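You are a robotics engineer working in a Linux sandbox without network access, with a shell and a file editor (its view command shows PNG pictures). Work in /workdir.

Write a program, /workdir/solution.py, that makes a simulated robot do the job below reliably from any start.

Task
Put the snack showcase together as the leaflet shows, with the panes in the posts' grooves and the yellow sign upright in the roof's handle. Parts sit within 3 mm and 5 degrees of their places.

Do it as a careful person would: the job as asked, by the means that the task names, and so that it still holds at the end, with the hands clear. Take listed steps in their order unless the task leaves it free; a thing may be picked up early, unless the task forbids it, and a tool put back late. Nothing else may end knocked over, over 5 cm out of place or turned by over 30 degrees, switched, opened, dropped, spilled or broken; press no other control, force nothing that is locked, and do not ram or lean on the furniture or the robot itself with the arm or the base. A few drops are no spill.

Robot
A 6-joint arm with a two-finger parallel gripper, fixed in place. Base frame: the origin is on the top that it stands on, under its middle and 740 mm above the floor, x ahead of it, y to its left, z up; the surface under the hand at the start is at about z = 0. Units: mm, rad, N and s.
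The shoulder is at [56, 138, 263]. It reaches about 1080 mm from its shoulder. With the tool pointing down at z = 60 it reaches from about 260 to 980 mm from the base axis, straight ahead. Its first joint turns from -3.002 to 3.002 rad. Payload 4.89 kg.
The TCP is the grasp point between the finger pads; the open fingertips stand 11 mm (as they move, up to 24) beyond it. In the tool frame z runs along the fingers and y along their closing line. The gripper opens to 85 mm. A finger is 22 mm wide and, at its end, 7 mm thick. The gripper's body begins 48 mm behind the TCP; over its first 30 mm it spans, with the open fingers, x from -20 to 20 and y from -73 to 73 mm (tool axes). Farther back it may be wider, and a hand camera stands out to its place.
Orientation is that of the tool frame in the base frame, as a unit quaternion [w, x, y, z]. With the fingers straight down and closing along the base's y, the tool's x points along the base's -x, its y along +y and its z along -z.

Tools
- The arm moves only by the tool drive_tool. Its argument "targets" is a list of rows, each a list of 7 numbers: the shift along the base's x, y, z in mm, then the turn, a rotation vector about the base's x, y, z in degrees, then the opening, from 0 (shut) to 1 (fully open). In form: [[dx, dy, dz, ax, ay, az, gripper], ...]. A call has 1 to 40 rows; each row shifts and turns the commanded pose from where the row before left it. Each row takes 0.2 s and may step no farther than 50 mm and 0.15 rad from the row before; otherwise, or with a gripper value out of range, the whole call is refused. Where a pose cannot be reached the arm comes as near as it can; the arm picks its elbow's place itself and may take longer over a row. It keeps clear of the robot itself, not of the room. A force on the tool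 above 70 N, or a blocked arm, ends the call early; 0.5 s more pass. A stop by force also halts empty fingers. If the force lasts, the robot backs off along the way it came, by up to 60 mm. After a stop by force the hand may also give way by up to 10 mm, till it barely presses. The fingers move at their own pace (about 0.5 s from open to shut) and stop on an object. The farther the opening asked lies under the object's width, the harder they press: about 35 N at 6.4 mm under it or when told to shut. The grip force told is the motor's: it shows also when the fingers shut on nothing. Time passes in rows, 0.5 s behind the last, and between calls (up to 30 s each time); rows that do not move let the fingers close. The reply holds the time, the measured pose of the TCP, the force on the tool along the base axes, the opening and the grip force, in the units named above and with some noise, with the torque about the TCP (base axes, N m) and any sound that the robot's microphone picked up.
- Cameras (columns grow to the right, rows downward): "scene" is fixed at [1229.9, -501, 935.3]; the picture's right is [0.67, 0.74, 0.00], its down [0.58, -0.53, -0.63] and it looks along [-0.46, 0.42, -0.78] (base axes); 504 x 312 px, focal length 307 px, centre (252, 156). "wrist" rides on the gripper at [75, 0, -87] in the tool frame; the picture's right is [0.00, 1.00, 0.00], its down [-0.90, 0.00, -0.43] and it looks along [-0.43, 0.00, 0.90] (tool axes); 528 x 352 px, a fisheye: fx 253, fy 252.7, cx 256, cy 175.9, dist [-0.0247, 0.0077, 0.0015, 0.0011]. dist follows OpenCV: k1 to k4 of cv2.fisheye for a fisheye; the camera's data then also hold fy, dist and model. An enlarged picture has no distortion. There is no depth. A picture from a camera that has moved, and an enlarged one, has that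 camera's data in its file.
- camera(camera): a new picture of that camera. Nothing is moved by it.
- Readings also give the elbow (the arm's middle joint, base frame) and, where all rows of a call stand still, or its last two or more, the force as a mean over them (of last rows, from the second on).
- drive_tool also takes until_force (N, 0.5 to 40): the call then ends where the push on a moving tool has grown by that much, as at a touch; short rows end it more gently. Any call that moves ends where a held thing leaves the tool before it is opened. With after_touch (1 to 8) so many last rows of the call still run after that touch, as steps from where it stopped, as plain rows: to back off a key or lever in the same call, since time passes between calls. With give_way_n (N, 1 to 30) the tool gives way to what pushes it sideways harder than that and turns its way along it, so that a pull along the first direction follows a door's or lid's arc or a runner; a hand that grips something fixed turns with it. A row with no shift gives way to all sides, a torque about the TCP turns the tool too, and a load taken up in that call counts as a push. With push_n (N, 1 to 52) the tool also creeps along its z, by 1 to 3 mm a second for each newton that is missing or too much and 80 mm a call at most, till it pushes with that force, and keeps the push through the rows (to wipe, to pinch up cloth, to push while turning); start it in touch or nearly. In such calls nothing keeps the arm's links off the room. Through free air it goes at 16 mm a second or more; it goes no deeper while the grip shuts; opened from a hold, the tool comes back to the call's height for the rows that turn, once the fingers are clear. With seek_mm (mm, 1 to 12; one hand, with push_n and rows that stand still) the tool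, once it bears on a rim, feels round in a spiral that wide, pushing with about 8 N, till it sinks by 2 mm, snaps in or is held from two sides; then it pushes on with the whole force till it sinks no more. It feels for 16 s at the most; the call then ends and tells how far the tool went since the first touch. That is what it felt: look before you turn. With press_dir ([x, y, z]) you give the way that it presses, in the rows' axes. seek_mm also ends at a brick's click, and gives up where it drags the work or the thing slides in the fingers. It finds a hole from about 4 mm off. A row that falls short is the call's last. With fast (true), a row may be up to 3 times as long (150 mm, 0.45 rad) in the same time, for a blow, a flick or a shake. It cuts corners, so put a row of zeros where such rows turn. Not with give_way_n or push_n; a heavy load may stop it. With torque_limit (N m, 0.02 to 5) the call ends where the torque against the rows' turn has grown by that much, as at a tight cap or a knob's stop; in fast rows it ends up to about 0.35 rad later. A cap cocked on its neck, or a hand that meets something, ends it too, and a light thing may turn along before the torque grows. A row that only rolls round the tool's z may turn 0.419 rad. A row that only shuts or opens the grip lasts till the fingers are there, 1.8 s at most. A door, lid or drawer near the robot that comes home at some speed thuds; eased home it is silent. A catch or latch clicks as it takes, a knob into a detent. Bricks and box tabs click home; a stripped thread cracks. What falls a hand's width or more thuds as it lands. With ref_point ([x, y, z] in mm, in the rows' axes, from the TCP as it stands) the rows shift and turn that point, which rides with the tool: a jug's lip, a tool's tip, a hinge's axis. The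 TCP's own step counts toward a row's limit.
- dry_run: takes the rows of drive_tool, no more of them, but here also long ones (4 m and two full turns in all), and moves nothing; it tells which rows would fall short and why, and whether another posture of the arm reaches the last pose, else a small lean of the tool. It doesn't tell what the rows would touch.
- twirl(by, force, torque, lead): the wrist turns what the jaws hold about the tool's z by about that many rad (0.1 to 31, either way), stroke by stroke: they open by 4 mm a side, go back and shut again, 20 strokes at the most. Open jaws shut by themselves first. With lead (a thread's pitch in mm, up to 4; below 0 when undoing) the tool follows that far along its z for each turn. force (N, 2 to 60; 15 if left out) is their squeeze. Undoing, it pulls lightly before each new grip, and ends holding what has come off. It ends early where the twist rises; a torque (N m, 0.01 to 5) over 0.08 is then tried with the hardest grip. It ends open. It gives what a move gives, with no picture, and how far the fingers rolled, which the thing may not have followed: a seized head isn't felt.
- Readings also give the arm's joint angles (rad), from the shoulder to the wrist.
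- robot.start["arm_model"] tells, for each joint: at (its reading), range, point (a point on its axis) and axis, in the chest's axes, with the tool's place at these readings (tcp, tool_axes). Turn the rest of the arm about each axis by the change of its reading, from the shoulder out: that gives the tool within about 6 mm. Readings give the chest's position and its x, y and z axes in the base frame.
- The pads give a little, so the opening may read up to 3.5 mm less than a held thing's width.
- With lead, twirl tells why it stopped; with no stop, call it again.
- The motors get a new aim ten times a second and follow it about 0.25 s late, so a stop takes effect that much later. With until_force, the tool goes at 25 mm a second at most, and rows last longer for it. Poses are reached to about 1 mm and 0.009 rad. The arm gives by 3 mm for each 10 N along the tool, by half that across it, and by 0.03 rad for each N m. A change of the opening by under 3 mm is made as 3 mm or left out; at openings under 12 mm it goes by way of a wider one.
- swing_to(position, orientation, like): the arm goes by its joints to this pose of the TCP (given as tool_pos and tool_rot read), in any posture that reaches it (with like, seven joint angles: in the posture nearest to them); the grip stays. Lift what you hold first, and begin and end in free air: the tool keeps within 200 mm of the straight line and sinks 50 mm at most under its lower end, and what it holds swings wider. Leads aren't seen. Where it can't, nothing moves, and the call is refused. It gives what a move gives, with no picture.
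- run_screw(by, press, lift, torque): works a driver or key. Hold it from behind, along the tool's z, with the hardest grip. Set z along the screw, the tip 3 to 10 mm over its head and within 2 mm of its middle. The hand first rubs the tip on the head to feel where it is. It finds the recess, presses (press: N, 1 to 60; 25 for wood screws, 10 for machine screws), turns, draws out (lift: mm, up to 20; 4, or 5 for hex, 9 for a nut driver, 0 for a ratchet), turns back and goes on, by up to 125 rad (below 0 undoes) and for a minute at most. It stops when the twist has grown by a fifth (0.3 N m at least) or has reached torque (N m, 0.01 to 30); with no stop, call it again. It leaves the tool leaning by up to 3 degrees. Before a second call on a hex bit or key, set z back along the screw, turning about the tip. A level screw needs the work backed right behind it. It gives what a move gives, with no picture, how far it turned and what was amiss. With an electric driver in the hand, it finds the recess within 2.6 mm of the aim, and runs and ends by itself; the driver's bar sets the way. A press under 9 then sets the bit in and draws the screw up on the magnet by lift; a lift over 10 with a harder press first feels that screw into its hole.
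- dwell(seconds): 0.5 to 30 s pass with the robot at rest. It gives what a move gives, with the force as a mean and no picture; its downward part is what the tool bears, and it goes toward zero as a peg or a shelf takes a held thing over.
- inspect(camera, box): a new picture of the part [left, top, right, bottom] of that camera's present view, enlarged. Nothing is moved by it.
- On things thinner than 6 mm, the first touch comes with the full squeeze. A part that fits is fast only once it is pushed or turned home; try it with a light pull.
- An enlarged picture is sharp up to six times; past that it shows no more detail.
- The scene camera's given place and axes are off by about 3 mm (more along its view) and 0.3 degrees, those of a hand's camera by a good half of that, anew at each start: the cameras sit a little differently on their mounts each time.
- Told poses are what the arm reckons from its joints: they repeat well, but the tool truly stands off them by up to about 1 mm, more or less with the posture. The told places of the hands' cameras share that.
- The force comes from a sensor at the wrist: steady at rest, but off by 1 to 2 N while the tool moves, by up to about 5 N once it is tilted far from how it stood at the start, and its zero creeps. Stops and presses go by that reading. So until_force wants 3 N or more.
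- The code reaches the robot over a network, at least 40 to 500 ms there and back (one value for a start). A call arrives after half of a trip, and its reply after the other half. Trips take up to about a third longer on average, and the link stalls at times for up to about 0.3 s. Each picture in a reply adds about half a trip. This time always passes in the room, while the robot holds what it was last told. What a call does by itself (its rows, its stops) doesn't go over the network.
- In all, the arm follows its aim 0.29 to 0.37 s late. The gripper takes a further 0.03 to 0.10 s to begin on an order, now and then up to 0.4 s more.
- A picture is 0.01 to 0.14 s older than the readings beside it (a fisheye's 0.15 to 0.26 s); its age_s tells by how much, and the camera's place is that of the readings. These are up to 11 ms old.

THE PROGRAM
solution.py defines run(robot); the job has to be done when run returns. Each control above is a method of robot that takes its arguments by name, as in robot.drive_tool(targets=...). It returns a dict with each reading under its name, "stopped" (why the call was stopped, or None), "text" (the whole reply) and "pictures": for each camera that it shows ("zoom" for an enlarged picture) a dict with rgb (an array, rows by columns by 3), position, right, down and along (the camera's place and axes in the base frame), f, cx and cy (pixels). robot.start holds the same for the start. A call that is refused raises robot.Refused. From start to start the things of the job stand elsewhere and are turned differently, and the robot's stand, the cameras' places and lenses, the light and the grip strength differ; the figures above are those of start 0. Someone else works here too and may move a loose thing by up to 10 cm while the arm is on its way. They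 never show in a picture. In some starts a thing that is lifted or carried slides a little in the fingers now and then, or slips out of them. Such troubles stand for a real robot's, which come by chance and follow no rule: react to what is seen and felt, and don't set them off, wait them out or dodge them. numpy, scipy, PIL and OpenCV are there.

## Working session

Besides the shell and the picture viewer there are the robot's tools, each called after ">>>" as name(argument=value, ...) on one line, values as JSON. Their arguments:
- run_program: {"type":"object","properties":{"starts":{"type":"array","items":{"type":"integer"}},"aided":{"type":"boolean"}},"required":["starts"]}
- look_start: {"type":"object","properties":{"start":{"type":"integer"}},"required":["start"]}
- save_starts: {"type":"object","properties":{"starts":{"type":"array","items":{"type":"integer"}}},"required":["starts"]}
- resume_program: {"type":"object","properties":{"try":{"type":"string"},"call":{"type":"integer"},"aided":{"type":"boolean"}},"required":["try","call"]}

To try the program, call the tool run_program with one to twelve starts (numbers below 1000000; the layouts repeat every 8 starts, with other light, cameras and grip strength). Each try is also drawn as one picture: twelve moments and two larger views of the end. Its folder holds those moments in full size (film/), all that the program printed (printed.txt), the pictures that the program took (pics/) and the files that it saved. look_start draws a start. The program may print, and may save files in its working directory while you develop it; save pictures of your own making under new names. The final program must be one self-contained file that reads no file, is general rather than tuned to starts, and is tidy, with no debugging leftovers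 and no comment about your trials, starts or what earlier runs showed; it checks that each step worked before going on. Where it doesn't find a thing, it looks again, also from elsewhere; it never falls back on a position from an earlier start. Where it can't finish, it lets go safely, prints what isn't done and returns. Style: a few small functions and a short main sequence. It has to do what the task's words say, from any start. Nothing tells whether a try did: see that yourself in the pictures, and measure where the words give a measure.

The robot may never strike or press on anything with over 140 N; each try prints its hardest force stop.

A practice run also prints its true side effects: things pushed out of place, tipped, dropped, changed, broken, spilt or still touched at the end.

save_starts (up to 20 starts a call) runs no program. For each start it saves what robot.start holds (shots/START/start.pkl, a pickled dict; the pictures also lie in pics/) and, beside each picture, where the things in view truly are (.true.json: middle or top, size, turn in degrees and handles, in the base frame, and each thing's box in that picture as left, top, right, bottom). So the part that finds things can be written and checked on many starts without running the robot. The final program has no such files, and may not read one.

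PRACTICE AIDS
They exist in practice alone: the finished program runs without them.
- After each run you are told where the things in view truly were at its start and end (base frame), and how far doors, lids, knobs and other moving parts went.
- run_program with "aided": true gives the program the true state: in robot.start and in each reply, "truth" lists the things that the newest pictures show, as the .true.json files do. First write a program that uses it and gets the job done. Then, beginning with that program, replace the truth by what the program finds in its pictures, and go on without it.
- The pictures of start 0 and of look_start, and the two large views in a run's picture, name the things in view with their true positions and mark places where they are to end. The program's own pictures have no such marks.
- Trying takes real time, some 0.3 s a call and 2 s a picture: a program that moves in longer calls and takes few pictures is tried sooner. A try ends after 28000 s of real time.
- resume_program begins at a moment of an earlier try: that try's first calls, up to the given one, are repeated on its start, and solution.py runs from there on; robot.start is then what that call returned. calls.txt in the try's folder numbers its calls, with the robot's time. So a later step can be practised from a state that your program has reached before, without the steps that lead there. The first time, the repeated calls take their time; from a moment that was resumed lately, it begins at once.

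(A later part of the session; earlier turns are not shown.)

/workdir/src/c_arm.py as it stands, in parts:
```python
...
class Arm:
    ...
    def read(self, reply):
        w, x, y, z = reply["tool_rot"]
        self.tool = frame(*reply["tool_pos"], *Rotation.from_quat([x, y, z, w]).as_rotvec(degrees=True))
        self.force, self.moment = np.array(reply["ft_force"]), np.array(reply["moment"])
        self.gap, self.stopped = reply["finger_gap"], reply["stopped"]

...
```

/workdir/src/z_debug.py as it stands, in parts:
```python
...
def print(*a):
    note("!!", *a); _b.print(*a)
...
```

>>> run_program(starts=[44,45,46,47,48,49,50,51])

```text
start 44: the program ran to its end; ended at 399 s after 291 calls; force stops 9, the hardest at 79 N; side effects: none; picture: runs/019_start44/film.png
truly, at the start (base frame, mm): showcase base middle [592.0, -176.0, 29.0], turned -9.0 degrees; water pan middle [298.0, -34.0, 14.0], turned -6.0 degrees; snack tray middle [816.0, -262.0, 10.0], turned -5.0 degrees; snack tray middle [915.0, -306.0, 10.0], turned 1.0 degrees; snack tray middle [1040.0, -283.0, 10.0], turned 22.0 degrees; corner post middle [576.0, 28.0, 84.0], turned -3.0 degrees; corner post middle [636.0, 25.0, 84.0], turned -3.0 degrees; corner post middle [696.0, 21.0, 84.0], turned -3.0 degrees; corner post middle [756.0, 18.0, 84.0], turned -3.0 degrees; short pane middle [917.0, -45.0, 70.0], turned -19.0 degrees; short pane middle [927.0, -14.0, 70.0], turned -19.0 degrees; long pane middle [938.0, 18.0, 70.0], turned -19.0 degrees; long pane middle [948.0, 49.0, 70.0], turned -19.0 degrees; showcase roof middle [254.0, -238.0, 20.0], turned 6.0 degrees; snack sign middle [906.0, -78.0, 36.0], turned -19.0 degrees; leaflet middle [364.0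, 189.0, 133.0], turned -5.0 degrees
truly, at the end (base frame, mm): showcase base middle [592.0, -177.0, 29.0], turned -9.0 degrees; water pan middle [592.0, -176.0, 36.0], turned -9.0 degrees; snack tray middle [589.0, -193.0, 62.0], turned -9.0 degrees; snack tray middle [514.0, -170.0, 62.0], turned -10.0 degrees; snack tray middle [946.0, -277.0, 10.0], turned 39.0 degrees; corner post middle [576.0, 28.0, 84.0], turned -3.0 degrees; corner post middle [636.0, 25.0, 84.0], turned -3.0 degrees; corner post middle [696.0, 21.0, 84.0], turned -3.0 degrees; corner post middle [756.0, 18.0, 84.0], turned -3.0 degrees; short pane middle [917.0, -45.0, 70.0], turned -19.0 degrees; short pane middle [927.0, -14.0, 70.0], turned -19.0 degrees; long pane middle [938.0, 18.0, 70.0], turned -19.0 degrees; long pane middle [948.0, 49.0, 70.0], turned -19.0 degrees; showcase roof middle [254.0, -238.0, 20.0], turned 6.0 degrees; snack sign middle [906.0, -78.0, 36.0], turned -19.0 degrees; post block middle [666.0, 23.0, 12.0], turned -3.0 degrees
tray: it is no longer where it was
tray: it does not go home
tray: it does not go home
tray: the arm did not get there (stopped in row 3: the force on the tool passed its limit at 70 N (the readings are from after the stop); the commanded pose is now the measured one)
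tray: the arm did not get there (stopped in row 3: the force on the tool passed its limit at 71 N (the readings are from after the stop); the commanded pose is now the measured one)
tray: it does not go home
tray: the arm did not get there (stopped in row 3: the force on the tool passed its limit at 73 N (the readings are from after the stop); the commanded pose is now the measured one)
tray: the arm did not get there (stopped in row 3: the force on the tool passed its limit at 72 N (the readings are from after the stop); the commanded pose is now the measured one)
tray: the arm did not get there (stopped in row 3: the force on the tool passed its limit at 72 N (the readings are from after the stop); the commanded pose is now the measured one)
tray: the arm did not get there (stopped in row 3: the force on the tool passed its limit at 73 N (the readings are from after the stop); the commanded pose is now the measured one)
tray: the arm did not get there (stopped in row 3: the force on the tool passed its limit at 77 N (the readings are from after the stop); the commanded pose is now the measured one)
tray: the arm did not get there (stopped in row 3: the force on the tool passed its limit at 76 N (the readings are from after the stop); the commanded pose is now the measured one)
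not done: tray, post, post, post, post, short pane, short pane, long pane, long pane, roof, sign

start 45: the program ran to its end; ended at 751 s after 387 calls; force stops 0; side effects: none; picture: runs/019_start45/film.png
truly, at the start (base frame, mm): showcase base middle [605.0, -151.0, 29.0], turned 4.0 degrees; water pan middle [283.0, -17.0, 14.0], turned 0.0 degrees; snack tray middle [822.0, -222.0, 10.0], turned -9.0 degrees; snack tray middle [926.0, -222.0, 10.0], turned 1.0 degrees; snack tray middle [1054.0, -192.0, 10.0], turned -1.0 degrees; corner post middle [450.0, 43.0, 84.0], turned -12.0 degrees; corner post middle [508.0, 30.0, 84.0], turned -12.0 degrees; corner post middle [567.0, 18.0, 84.0], turned -12.0 degrees; corner post middle [626.0, 6.0, 84.0], turned -12.0 degrees; short pane middle [937.0, -17.0, 70.0], turned 14.0 degrees; short pane middle [929.0, 15.0, 70.0], turned 14.0 degrees; long pane middle [921.0, 47.0, 70.0], turned 14.0 degrees; long pane middle [914.0, 79.0, 70.0], turned 14.0 degrees; showcase roof middle [243.0, -205.0, 20.0], turned 4.0 degrees; snack sign middle [945.0, -51.0, 36.0], turned 14.0 degrees; leaflet middle [326.0, 229.0, 133.0], turned 8.0 degrees
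truly, at the end (base frame, mm): showcase base middle [605.0, -151.0, 29.0], turned 4.0 degrees; snack tray middle [607.0, -151.0, 62.0], turned 4.0 degrees; snack tray middle [528.0, -157.0, 62.0], turned 4.0 degrees; snack tray middle [686.0, -145.0, 62.0], turned 4.0 degrees; corner post middle [729.0, -62.0, 102.0], turned 4.0 degrees; corner post middle [481.0, -240.0, 102.0], turned 4.0 degrees; corner post middle [741.0, -221.0, 102.0], turned 4.0 degrees; short pane middle [735.0, -142.0, 116.0], turned 94.0 degrees; long pane middle [600.0, -71.0, 116.0], turned 4.0 degrees; long pane middle [613.0, -230.0, 116.0], turned 4.0 degrees; showcase roof middle [606.0, -151.0, 192.0], turned 4.0 degrees; snack sign middle [606.0, -151.0, 228.0], turned 4.0 degrees; post block middle [538.0, 24.0, 12.0], turned -12.0 degrees
tray: it does not go home
the showcase is together

start 46: the program ran to its end; ended at 673 s after 380 calls; force stops 0; side effects: none; picture: runs/019_start46/film.png
truly, at the start (base frame, mm): showcase base middle [604.0, -165.0, 29.0], turned 4.0 degrees; water pan middle [295.0, -12.0, 14.0], turned 19.0 degrees; snack tray middle [819.0, -289.0, 10.0], turned 6.0 degrees; snack tray middle [927.0, -295.0, 10.0], turned -6.0 degrees; snack tray middle [1055.0, -252.0, 10.0], turned -13.0 degrees; corner post middle [446.0, -16.0, 84.0], turned 7.0 degrees; corner post middle [506.0, -9.0, 84.0], turned 7.0 degrees; corner post middle [565.0, -2.0, 84.0], turned 7.0 degrees; corner post middle [625.0, 5.0, 84.0], turned 7.0 degrees; short pane middle [860.0, -37.0, 70.0], turned -25.0 degrees; short pane middle [874.0, -7.0, 70.0], turned -25.0 degrees; long pane middle [888.0, 23.0, 70.0], turned -25.0 degrees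; long pane middle [901.0, 53.0, 70.0], turned -25.0 degrees; showcase roof middle [283.0, -220.0, 20.0], turned 0.0 degrees; snack sign middle [846.0, -69.0, 36.0], turned -25.0 degrees; leaflet middle [319.0, 198.0, 133.0], turned 0.0 degrees
truly, at the end (base frame, mm): showcase base middle [604.0, -165.0, 29.0], turned 4.0 degrees; snack tray middle [604.0, -165.0, 62.0], turned 4.0 degrees; snack tray middle [526.0, -171.0, 62.0], turned 4.0 degrees; snack tray middle [683.0, -159.0, 62.0], turned 4.0 degrees; corner post middle [728.0, -76.0, 102.0], turned 4.0 degrees; corner post middle [480.0, -254.0, 102.0], turned 4.0 degrees; corner post middle [740.0, -235.0, 102.0], turned 4.0 degrees; short pane middle [734.0, -155.0, 116.0], turned 94.0 degrees; long pane middle [599.0, -85.0, 116.0], turned 4.0 degrees; long pane middle [611.0, -244.0, 116.0], turned 4.0 degrees; showcase roof middle [603.0, -165.0, 192.0], turned 4.0 degrees; snack sign middle [604.0, -165.0, 228.0], turned 4.0 degrees; post block middle [535.0, -5.0, 12.0], turned 7.0 degrees
the showcase is together

start 47: the program ran to its end; ended at 722 s after 425 calls; force stops 0; side effects: none; picture: runs/019_start47/film.png
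truly, at the start (base frame, mm): showcase base middle [596.0, -165.0, 29.0], turned -9.0 degrees; water pan middle [247.0, -17.0, 14.0], turned -21.0 degrees; snack tray middle [822.0, -174.0, 10.0], turned -2.0 degrees; snack tray middle [920.0, -222.0, 10.0], turned 6.0 degrees; snack tray middle [1079.0, -201.0, 10.0], turned 12.0 degrees; corner post middle [522.0, 20.0, 84.0], turned 8.0 degrees; corner post middle [582.0, 28.0, 84.0], turned 8.0 degrees; corner post middle [641.0, 36.0, 84.0], turned 8.0 degrees; corner post middle [701.0, 45.0, 84.0], turned 8.0 degrees; short pane middle [913.0, 29.0, 70.0], turned 35.0 degrees; short pane middle [894.0, 56.0, 70.0], turned 35.0 degrees; long pane middle [875.0, 83.0, 70.0], turned 35.0 degrees; long pane middle [856.0, 110.0, 70.0], turned 35.0 degrees; showcase roof middle [266.0, -212.0, 20.0], turned 1.0 degrees; snack sign middle [933.0, 0.0, 36.0], turned 35.0 degrees; leaflet middle [354.0, 237.0, 133.0], turned 6.0 degrees
truly, at the end (base frame, mm): showcase base middle [596.0, -165.0, 29.0], turned -9.0 degrees; snack tray middle [596.0, -166.0, 62.0], turned -9.0 degrees; snack tray middle [518.0, -153.0, 62.0], turned -9.0 degrees; snack tray middle [674.0, -178.0, 62.0], turned -9.0 degrees; corner post middle [480.0, -65.0, 102.0], turned -9.0 degrees; corner post middle [454.0, -223.0, 102.0], turned -9.0 degrees; corner post middle [711.0, -264.0, 102.0], turned -9.0 degrees; short pane middle [467.0, -145.0, 116.0], turned 81.0 degrees; long pane middle [583.0, -245.0, 116.0], turned -9.0 degrees; showcase roof middle [595.0, -165.0, 192.0], turned -9.0 degrees; snack sign middle [596.0, -164.0, 228.0], turned -9.0 degrees; post block middle [612.0, 32.0, 12.0], turned 8.0 degrees
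water pan: the fingers met something
water pan: the fingers met something
water pan: the fingers met something
water pan: the fingers met something
the showcase is together

start 48: the program ran to its end; ended at 764 s after 371 calls; force stops 0; side effects: none; picture: runs/019_start48/film.png
truly, at the start (base frame, mm): showcase base middle [602.0, -119.0, 29.0], turned -2.0 degrees; water pan middle [397.0, 60.0, 14.0], turned 1.0 degrees; snack tray middle [831.0, -202.0, 10.0], turned 0.0 degrees; snack tray middle [925.0, -163.0, 10.0], turned 3.0 degrees; snack tray middle [1075.0, -170.0, 10.0], turned -12.0 degrees; corner post middle [606.0, 34.0, 84.0], turned -1.0 degrees; corner post middle [666.0, 33.0, 84.0], turned -1.0 degrees; corner post middle [726.0, 31.0, 84.0], turned -1.0 degrees; corner post middle [786.0, 30.0, 84.0], turned -1.0 degrees; short pane middle [939.0, 37.0, 70.0], turned -26.0 degrees; short pane middle [953.0, 67.0, 70.0], turned -26.0 degrees; long pane middle [968.0, 96.0, 70.0], turned -26.0 degrees; long pane middle [982.0, 126.0, 70.0], turned -26.0 degrees; showcase roof middle [271.0, -141.0, 20.0], turned -6.0 degrees; snack sign middle [923.0, 6.0, 36.0], turned -26.0 degrees; leaflet middle [259.0, 287.0, 133.0], turned 6.0 degrees
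truly, at the end (base frame, mm): showcase base middle [602.0, -119.0, 29.0], turned -2.0 degrees; snack tray middle [681.0, -122.0, 62.0], turned -2.0 degrees; corner post middle [735.0, -44.0, 102.0], turned -2.0 degrees; corner post middle [469.0, -194.0, 102.0], turned -2.0 degrees; corner post middle [729.0, -204.0, 102.0], turned -2.0 degrees; short pane middle [732.0, -123.0, 116.0], turned 88.0 degrees; long pane middle [600.0, -199.0, 116.0], turned -2.0 degrees; showcase roof middle [602.0, -119.0, 192.0], turned -2.0 degrees; snack sign middle [604.0, -119.0, 228.0], turned -2.0 degrees; post block middle [696.0, 32.0, 12.0], turned -1.0 degrees
the showcase is together

start 49: the program ran to its end; ended at 715 s after 414 calls; force stops 0; side effects: none; picture: runs/019_start49/film.png
truly, at the start (base frame, mm): showcase base middle [599.0, -116.0, 29.0], turned 2.0 degrees; water pan middle [268.0, -2.0, 14.0], turned 15.0 degrees; snack tray middle [811.0, -232.0, 10.0], turned 6.0 degrees; snack tray middle [917.0, -243.0, 10.0], turned -5.0 degrees; snack tray middle [1079.0, -191.0, 10.0], turned 19.0 degrees; corner post middle [475.0, 49.0, 84.0], turned 1.0 degrees; corner post middle [535.0, 50.0, 84.0], turned 1.0 degrees; corner post middle [595.0, 51.0, 84.0], turned 1.0 degrees; corner post middle [655.0, 53.0, 84.0], turned 1.0 degrees; short pane middle [890.0, -72.0, 70.0], turned -3.0 degrees; short pane middle [892.0, -39.0, 70.0], turned -3.0 degrees; long pane middle [894.0, -6.0, 70.0], turned -3.0 degrees; long pane middle [896.0, 27.0, 70.0], turned -3.0 degrees; showcase roof middle [261.0, -189.0, 20.0], turned 2.0 degrees; snack sign middle [888.0, -107.0, 36.0], turned -3.0 degrees; post block middle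 [565.0, 51.0, 12.0], turned 1.0 degrees
truly, at the end (base frame, mm): showcase base middle [599.0, -116.0, 29.0], turned 2.0 degrees; snack tray middle [599.0, -116.0, 62.0], turned 1.0 degrees; snack tray middle [521.0, -119.0, 62.0], turned 1.0 degrees; snack tray middle [679.0, -114.0, 62.0], turned 1.0 degrees; corner post middle [727.0, -32.0, 102.0], turned 2.0 degrees; corner post middle [472.0, -199.0, 102.0], turned 2.0 degrees; corner post middle [732.0, -192.0, 102.0], turned 2.0 degrees; short pane middle [729.0, -113.0, 116.0], turned 92.0 degrees; long pane middle [602.0, -195.0, 116.0], turned 2.0 degrees; showcase roof middle [600.0, -116.0, 192.0], turned 2.0 degrees; snack sign middle [600.0, -116.0, 228.0], turned 1.0 degrees
tray: it is no longer where it was
long pane: no long pane is to be seen
the showcase is together

start 50: the program ran to its end; ended at 398 s after 265 calls; force stops 7, the hardest at 82 N; side effects: none; picture: runs/019_start50/film.png
truly, at the start (base frame, mm): showcase base middle [600.0, -129.0, 29.0], turned 9.0 degrees; water pan middle [262.0, -13.0, 14.0], turned 1.0 degrees; snack tray middle [827.0, -242.0, 10.0], turned 0.0 degrees; snack tray middle [932.0, -235.0, 10.0], turned 1.0 degrees; snack tray middle [1067.0, -223.0, 10.0], turned -11.0 degrees; corner post middle [541.0, 53.0, 84.0], turned -4.0 degrees; corner post middle [601.0, 49.0, 84.0], turned -4.0 degrees; corner post middle [661.0, 46.0, 84.0], turned -4.0 degrees; corner post middle [721.0, 42.0, 84.0], turned -4.0 degrees; short pane middle [958.0, -54.0, 70.0], turned -9.0 degrees; short pane middle [963.0, -22.0, 70.0], turned -9.0 degrees; long pane middle [968.0, 11.0, 70.0], turned -9.0 degrees; long pane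 middle [973.0, 44.0, 70.0], turned -9.0 degrees; showcase roof middle [271.0, -183.0, 20.0], turned 2.0 degrees; snack sign middle [953.0, -89.0, 36.0], turned -9.0 degrees; post block middle [631.0, 47.0, 12.0], turned -4.0 degrees
truly, at the end (base frame, mm): showcase base middle [600.0, -129.0, 29.0], turned 9.0 degrees; water pan middle [599.0, -131.0, 36.0], turned 9.0 degrees; snack tray middle [602.0, -148.0, 61.0], turned 8.0 degrees; snack tray middle [522.0, -148.0, 62.0], turned 9.0 degrees; snack tray middle [852.0, -228.0, 10.0], turned -32.0 degrees; corner post middle [541.0, 53.0, 84.0], turned -4.0 degrees; corner post middle [601.0, 49.0, 84.0], turned -4.0 degrees; corner post middle [661.0, 46.0, 84.0], turned -4.0 degrees; corner post middle [721.0, 42.0, 84.0], turned -4.0 degrees; short pane middle [958.0, -54.0, 70.0], turned -9.0 degrees; short pane middle [963.0, -22.0, 70.0], turned -9.0 degrees; long pane middle [968.0, 11.0, 70.0], turned -9.0 degrees; long pane middle [973.0, 44.0, 70.0], turned -9.0 degrees; showcase roof middle [271.0, -183.0, 20.0], turned 2.0 degrees; snack sign middle [953.0, -89.0, 36.0], turned -9.0 degrees; post block middle [631.0, 47.0, 12.0], turned -4.0 degrees
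tray: it does not go home
tray: it does not go home
tray: it does not go home
tray: it does not go home
tray: the arm did not get there (stopped in row 2: the force on the tool passed its limit at 75 N (the readings are from after the stop); the commanded pose is now the measured one)
tray: the arm did not get there (stopped in row 3: the force on the tool passed its limit at 75 N (the readings are from after the stop); the commanded pose is now the measured one)
tray: the arm did not get there (stopped in row 3: the force on the tool passed its limit at 82 N (the readings are from after the stop); the commanded pose is now the measured one)
tray: the arm did not get there (stopped in row 3: the force on the tool passed its limit at 80 N (the readings are from after the stop); the commanded pose is now the measured one)
tray: the arm did not get there (stopped in row 3: the force on the tool passed its limit at 79 N (the readings are from after the stop); the commanded pose is now the measured one)
tray: the arm did not get there (stopped in row 3: the force on the tool passed its limit at 80 N (the readings are from after the stop); the commanded pose is now the measured one)
tray: the arm did not get there (stopped in row 3: the force on the tool passed its limit at 72 N (the readings are from after the stop); the commanded pose is now the measured one)
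not done: tray, post, post, post, post, short pane, short pane, long pane, long pane, roof, sign

start 51: the program ran to its end; ended at 805 s after 382 calls; force stops 0; side effects: none; picture: runs/019_start51/film.png
truly, at the start (base frame, mm): showcase base middle [613.0, -68.0, 29.0], turned 0.0 degrees; water pan middle [319.0, 50.0, 14.0], turned 6.0 degrees; snack tray middle [816.0, -170.0, 10.0], turned 1.0 degrees; snack tray middle [916.0, -184.0, 10.0], turned -4.0 degrees; snack tray middle [1031.0, -201.0, 10.0], turned -8.0 degrees; corner post middle [578.0, 91.0, 84.0], turned 1.0 degrees; corner post middle [638.0, 93.0, 84.0], turned 1.0 degrees; corner post middle [698.0, 94.0, 84.0], turned 1.0 degrees; corner post middle [758.0, 95.0, 84.0], turned 1.0 degrees; short pane middle [943.0, 21.0, 70.0], turned -31.0 degrees; short pane middle [959.0, 49.0, 70.0], turned -31.0 degrees; long pane middle [976.0, 78.0, 70.0], turned -31.0 degrees; long pane middle [993.0, 106.0, 70.0], turned -31.0 degrees; showcase roof middle [254.0, -162.0, 20.0], turned 0.0 degrees; snack sign middle [925.0, -9.0, 36.0], turned -31.0 degrees; post block middle [668.0, 93.0, 12.0], turned 1.0 degrees
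truly, at the end (base frame, mm): showcase base middle [613.0, -68.0, 29.0], turned 0.0 degrees; snack tray middle [614.0, -68.0, 62.0], turned 0.0 degrees; snack tray middle [535.0, -68.0, 62.0], turned -1.0 degrees; snack tray middle [693.0, -68.0, 62.0], turned -1.0 degrees; corner post middle [743.0, 12.0, 102.0], turned 0.0 degrees; corner post middle [482.0, -147.0, 102.0], turned 0.0 degrees; corner post middle [742.0, -148.0, 102.0], turned 0.0 degrees; short pane middle [743.0, -67.0, 116.0], turned 90.0 degrees; long pane middle [614.0, 12.0, 116.0], turned 0.0 degrees; long pane middle [613.0, -148.0, 116.0], turned 0.0 degrees; showcase roof middle [612.0, -67.0, 192.0], turned 0.0 degrees; snack sign middle [613.0, -67.0, 228.0], turned 0.0 degrees
the showcase is together
```

```bash
cd /workdir; grep -v -E "reply|^\S+ +fit|   at|grasp" runs/019_start44/log.txt | sed -n 3,40p | sed 's/  */ /g' | cut -c1-130; echo; grep -v -E "reply|^\S+ +fit|   at|grasp" runs/019_start50/log.txt | sed -n 9,50p | sed 's/  */ /g' | cut -c1-130
```

```text
[32:55] grab water pan 2.8 [0.6 0.3 0.3]
[33:56] carry 34.0
[35:60] base [0.41 0.14 0. 0. 0. 0.08] 1.0
[36:60] hold water pan [-0.52 -0.07 0.13 -0.08 0.35 0.05] 0.96
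[41:69] lower water pan True [-0.5 0.69 -0.3 -0.03 0. 0.01] [-0.2 0.4 -1. ] [-0.08 -0.08 0.02]
[48:79] see water pan [-0.92 0.09 1.41 0.02 -0.11 0.01] 1.0
[55:90] !! tray: it is no longer where it was
[73:114] grab tray 2.8 [0.1 0.4 0.3]
[74:115] carry 28.8
[76:119] base [-0.11 0.1 0. 0. 0. 0.04] 1.0
[77:119] hold tray [-0.28 0.01 0.02 0.39 0. -0.17] 0.94
[82:126] lower tray True [ 0.14 -0.77 0.38 0.18 -0.08 0.02] [0.7 0.2 0.4] [-0.1 0.07 0.02]
[89:135] see tray [-0.06 -1.76 -0.01 -0.15 0.43 0.06] 0.93
[100:153] grab tray 2.8 [-0.2 0.6 0.3]
[101:155] carry 15.5
[103:159] base [-1.01 0.31 0. 0. 0. 0.07] 0.98
[104:159] hold tray [-0.45 -0.09 0.05 0.46 0.48 -0.37] 0.81
[108:166] lower tray True [ 0.2 0.17 0.28 0.06 0.11 -0.25] [-1. 1.1 0.9] [-0.1 -0.08 0.01]
[115:175] see tray [ 0.15 -1.04 -0.14 -0.01 -2.18 -0.17] 0.9
[137:231] grab tray 2.8 [-0.5 0.4 0.3]
[138:232] carry 17.09
[140:235] base [-12. 0.61 0. 0. 0. -0.45] 1.0
[141:235] hold tray [-0.26 -0.19 0.04 -0.32 0.45 0.11] 0.98
[145:241] lower tray True [ 0.06 -0.22 11.92 -0.14 0.17 0.08] [-0.3 0.2 0.1] [-0.05 -0.07 0.04]
[145:241] !! tray: it does not go home
[148:243] carry 17.09
[150:244] base [-12. -0.5 0. 0. 0. 0.37] 0.92
[151:244] hold tray [-1.93 -0. -0.05 0.44 -1.35 -0.03] 0.61
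[151:244] hold tray [ 1.24 0.01 6.48 -0.27 -1.43 -0.16] 0.78
[151:244] hold tray [ 2.66 0.02 18.44 -0.48 7.95 -0.35] 0.77
[159:255] lower tray True [ 0.14 -0.04 13.62 0.22 -0.03 0.16] [ 1.9 -0.6 1.7] [-0.05 0. 0.11]
[159:255] !! tray: it does not go home
[162:257] carry 14.65
[164:258] base [-12. -0.03 0. 0. 0. -0. ] 0.92
[165:258] hold tray [ 0.64 -0.16 0.1 -0.28 2.62 -0.06] 0.65
[165:258] hold tray [-2.92 0.07 15.09 -0.32 -2.18 -0.21] 0.8
[165:258] hold tray [-2.58 0.09 14.04 0.58 -1.83 0.1 ] 0.78
[173:270] !! tray: the arm did not get there (stopped in row 3: the force on the tool passed its limit at 70 N (the readings are f

[58:102] grab tray 2.8 [0.6 0.1 0.3]
[59:103] carry 34.49
[61:107] base [ 0.53 0.02 0. 0. 0. -0.07] 0.98
[62:107] hold tray [-0.52 0.2 0.09 0.7 0.55 -0.28] 0.96
[69:119] lower tray True [ 0.15 -0.54 0.23 -0.17 0.16 0.01] [0.6 0.1 1. ] [-0.05 0.08 0. ]
[76:128] see tray [ 0.01 -2.27 -0.72 -0.86 -0.17 -0.02] 0.78
[87:148] grab tray 2.8 [-0.6 0.7 1. ]
[88:149] carry 15.29
[90:154] base [-0.62 0.31 0. 0. 0. -0.01] 0.92
[91:154] hold tray [ 2.93 -0.07 0.09 0.85 -0.14 -0.33] 0.69
[91:154] hold tray [ 1.75 -0.05 3.76 0.84 -2.6 -0.42] 0.92
[94:160] lower tray True [-0.17 0.33 -0.57 0.13 -0.08 0.25] [0. 0.6 0.8] [-0.12 -0.01 -0.06]
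[101:170] see tray [-0.25 -0.64 0.03 -0.6 -2.48 -0.12] 0.88
[124:233] grab tray 2.8 [ 0.4 -0.2 0.2]
[125:234] carry 17.09
[127:237] base [-12. -0.17 0. 0. 0. -0.12] 0.96
[128:237] hold tray [ 0.48 0.19 0.07 0.68 0.49 -0.13] 0.89
[133:246] lower tray True [ 0.09 -0.12 10.05 0.2 -0.18 -0.13] [1.1 1.1 0.8] [ 0.01 0.04 -0.06]
[133:246] !! tray: it does not go home
[136:248] carry 16.25
[138:249] base [-12. -0.04 0. 0. 0. -0. ] 0.92
[139:249] hold tray [ 2.17 0.15 -0.02 -0.21 -0.02 -0.28] 0.46
[139:249] hold tray [ 0.16 0.14 8. -0.07 -1.35 0.04] 0.68
[139:249] hold tray [ 1.72 0.12 19.71 -0.27 5.27 0.46] 0.63
[143:256] lower tray True [-0.06 -0.51 13.34 0.09 -0.06 -0.13] [0.8 0.6 1.2] [-0.07 0. -0.02]
[143:256] !! tray: it does not go home
[146:258] carry 16.72
[148:260] base [-12. 0.09 0. 0. 0. -0.01] 0.92
[149:260] hold tray [ 0.69 0.19 0.03 0.12 -2.81 -0.17] 0.41
[149:260] hold tray [-3.27 0.08 13.75 -0.21 -5.19 -0.25] 0.55
[149:260] hold tray [-3.19 0.11 15.94 -0.46 -6.63 0.35] 0.62
[158:274] lower tray True [ 0.83 -0.81 16.01 -0.02 -0.05 -0. ] [0.4 0.3 1.8] [ 0.02 0.03 -0.02]
[158:274] !! tray: it does not go home
[161:276] carry 15.69
[163:277] base [-12. -0.1 0. 0. 0. -0.01] 0.92
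[164:277] hold tray [ 2.27 0.17 -0.01 -0.14 -1.08 -0.39] 0.45
[164:277] hold tray [-4.23 0.28 -2.17 0.25 3.11 -0.26] 0.57
[164:277] hold tray [-5.64 0.28 -4.91 0.05 8.39 -0.12] 0.74
[165:280] short [ 642.3 -187.5 102.5] [ 641.03 -188.31 96.47]
[166:281] short [ 642.6 -188. 102.4] [ 641.03 -188.31 96.47]
[174:293] lower tray True [ 0.09 -0.66 15.1 -0.12 0.19 0.12] [-0.6 0.9 3.8] [0.11 0.14 0.02]
[174:293] !! tray: it does not go home
```

```bash
cd /workdir && cat > st.py <<'EOF'
import re,glob,numpy as np,collections,sys
np.set_printoptions(precision=2,suppress=True,linewidth=200)
run=sys.argv[1]
for key in sys.argv[2:]:
  D=collections.defaultdict(list)
  for f in sorted(glob.glob(f'runs/{run}_start*/log.txt')):
    for m in re.finditer(r'\] '+key+r' ([a-z ]*?) ?(?:True |False )?\[(.*?)\] ?([\d.]*)',open(f).read()):
        D[m[1]].append([*map(float,m[2].split()),float(m[3] or 0)])
  for k,v in D.items():
    v=np.array(v)
    print(key,k,len(v),re.sub(r' +',' ',f'{v.min(0)} {np.median(v,0)} {v.max(0)}'))
EOF
python3 st.py 019 see hold lower; grep -h -E "touch" runs/019_start*/log.txt | cut -c1-100 | head; grep -B3 -A1 "met something" runs/019_start47/log.txt | sed 's/  */ /g' | cut -c1-170 | head -10; grep -B4 "no long pane" runs/019_start49/log.txt | sed 's/  */ /g' | cut -c1-120;  grep -B3 -A8 "not go home" runs/019_start45/log.txt | grep -E "hold|lower|base"| sed 's/  */ /g' | cut -c1-100; grep -h "hold sign\|see sign" runs/019_start48/log.txt
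```

```text
see water pan 8 [-1.29 -2.06 1.41 0.01 -0.13 -0.16 0.93] [ 0.1 -0.11 2.31 0.28 -0.02 0. 1. ] [1.13 0.43 2.75 0.87 0.22 0.12 1. ]
see tray 22 [-0.94 -2.27 -1.25 -0.86 -3.94 -0.5 0.77] [ 0.23 -0.7 0.24 -0.08 -0.06 -0.1 0.93] [1.67 0.67 0.91 1.25 1.29 0.2 0.98]
see post 48 [-1.38 -0.93 0. 0. 0. -0.46 0.83] [-0.64 -0.23 0. 0. 0. -0.01 0.96] [-0.04 0.35 0. 0. 0. 0.26 1. ]
see short pane 24 [-0. -3.4 -0.07 -1.93 0. 0. 0.81] [ 0. 0.67 0. -0.31 0. 0. 0.98] [-0. 4.28 -0. 1.53 0. 0. 1. ]
see long pane 26 [ 0. -0.89 -0.11 -2.43 0. 0. 0.39] [ 0. 0.82 0. -0.37 0. 0. 0.99] [ 0. 5.39 -0. 0.4 0. 0. 1. ]
see roof 6 [-0.71 -0.61 -0.47 -0.13 -0.18 -0.15 0.82] [-0.19 0.03 0.19 0.12 -0.07 0.03 0.86] [0.9 0.45 1.47 0.68 0.14 0.36 0.9 ]
see sign 12 [-0.73 -0.56 -0.12 -3.67 0. 0. 0.81] [-0.47 -0.11 0. 0.11 0. 0. 0.9 ] [ 0.9 3.84 -0. 0.54 0. 0. 0.92]
hold water pan 8 [-1.46 -0.1 -0.03 -0.18 -1.03 -0.02 0.81] [ 0.08 -0.04 0.17 0.09 -0.1 0.1 0.95] [0.85 0.13 0.41 0.21 0.63 0.21 1. ]
hold tray 63 [-11.25 -0.24 -4.91 -0.48 -11.57 -0.45 0.41] [-0.03 0.01 0.02 0.05 0. -0.04 0.89] [ 2.93 0.28 29.87 0.85 8.39 0.49 0.99]
hold post 24 [-1.51 -0.05 -0.56 -0.29 -0.4 -0.19 0.85] [-0.73 0.04 -0.36 0.04 -0.23 0. 0.94] [ 0.3 0.11 -0.23 0.21 -0.06 0.22 1. ]
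hold roof 6 [-0.06 0.02 -0.12 -0.14 -0.04 -0.01 0.9 ] [ 0.45 0.07 0.15 -0.09 0.08 0.11 0.93] [1.33 0.12 0.37 0.16 0.18 0.27 0.99]
hold sign 18 [-10.94 -0.14 -31.04 -0.6 -17.11 -0.08 0.46] [-0.85 -0.06 -6.66 0.46 -3.12 0.1 0.61] [ 0.39 0.18 -0.05 1.48 -1.16 0.22 0.77]
lower water pan 8 [-0.5 -0.71 -1.37 -0.31 -0.5 -0.27 0. ] [ 0.22 -0.29 -0.29 -0.04 -0.06 -0.02 0. ] [0.42 0.69 2.38 0.05 0.46 0.12 0. ]
lower tray 30 [-0.28 -1.11 -0.57 -0.67 -0.34 -0.29 0. ] [ 0.24 -0.09 0.29 0.04 -0.05 0.07 0. ] [ 0.98 0.47 17.56 0.34 0.36 0.36 0. ]
lower post 24 [-0.14 -0.65 0.1 -0.29 -0.28 -0.5 0. ] [ 0.31 -0.15 0.43 -0.1 -0.06 0.01 0. ] [1.32 0.48 1.95 0.2 0.47 0.33 0. ]
lower short pane 12 [-0.62 -0.67 -0.25 -0.3 -0.19 -0.12 0. ] [-0.09 0.19 0.11 -0.05 -0.01 0.1 0. ] [0.53 0.79 4.36 0.17 0.38 0.33 0. ]
lower long pane 12 [-0.04 -0.94 -0.51 -0.25 -0.3 -0.12 0. ] [ 0.57 -0.02 -0.04 -0.14 -0.1 0.01 0. ] [0.95 0.44 1.2 0.23 0.07 0.23 0. ]
lower roof 6 [-0.57 -0.67 -0.6 -0.09 -0.02 -0.13 0. ] [-0.34 -0.17 -0.04 0. 0.07 -0.03 0. ] [0.4 0.05 0.9 0.11 0.1 0.31 0. ]
lower sign 6 [-0.72 -0.44 -0.43 -0.26 -0.18 -0.22 0. ] [-0.29 -0.24 -0.09 -0.06 -0.09 0.12 0. ] [0.52 0.18 0.25 0.22 0.04 0.16 0. ]
[25:46] grasp water pan [246.8 -17. 28. 0. 0. -20.72] [ 5. 0. 4. -0. -160. -0.]
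[28:50] fit9 n=8 [246.66 -17.18 27.7 ] -20.71 d [-0.07 -0.22 -0.3 -0.01 -0. 0.01] sup 0.98
[30:54] short [254.2 -19.6 39.8] [251.48 -18.77 32. ]
[30:54] !! water pan: the fingers met something
[30:54] at [254.2 -19.6 39.8] gap 30.4 F [ 0. -1. 0.5] None
--
[37:61] grasp water pan [247.04 -16.24 28. 0. 0. -20.73] [ 5. 0. 4. -0. -160. -0.]
[40:66] fit11 n=8 [246.86 -17.39 27.8 ] -20.74 d [ 0.24 -1.14 -0.2 -0.11 0. -0.01] sup 0.98
[43:70] short [254.6 -19.4 40.5] [251.72 -18.01 32. ]
[43:70] !! water pan: the fingers met something
[334:579] fit58 n=2 [896.32 28.19 133.02] -3.25 d [-0. 2.22 0.02 0.12 -0.02 0.04] sup 0.55
[334:579] see long pane [-0. 2.22 -0.02 -1. 0. -0. ] 0.55
[336:581] fit59 n=2 [894.47 -4.04 133.04] -3.31 d [ 0. 2.92 0.04 0.2 0.01 -0.03] sup 0.39
[336:581] see long pane [ 0. 2.92 -0.03 -1.32 -0. -0. ] 0.39
[336:581] !! long pane: no long pane is to be seen
[63:118] hold tray [0.16 0.19 0.07 0.68 0.2 0.03] 0.96
[69:129] lower tray True [ 0.92 -0.94 4.47 -0.14 -0.29 0. ] [ 0. -0.1 0.4] [-0.05 0. 0. ]
[74:133] base [-0.43 -0.07 0. 0. 0. -0.02] 1.0
[75:133] hold tray [ 0.15 0.04 -0.02 0.04 -0.57 -0.02] 0.91
[78:140] lower tray True [ 0.45 0.04 0.22 -0.03 0.05 0.02] [0.6 0.1 1.1] [-0.07 0.06 -0.01]
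[349:721] see sign [-0.73 -0.06 -0.    0.05 -0.   -0.  ] 0.9
[359:741] hold sign [-0.51 -0.06 -0.05  0.44 -1.44  0.08] 0.64
[359:741] hold sign [-1.45 -0.11 -6.32  0.29 -2.97  0.09] 0.65
[359:741] hold sign [-10.94  -0.04 -17.24   0.29 -12.54   0.04] 0.5
[370:761] see sign [ 0.9   0.45 -0.   -0.43 -0.    0.  ] 0.81
```

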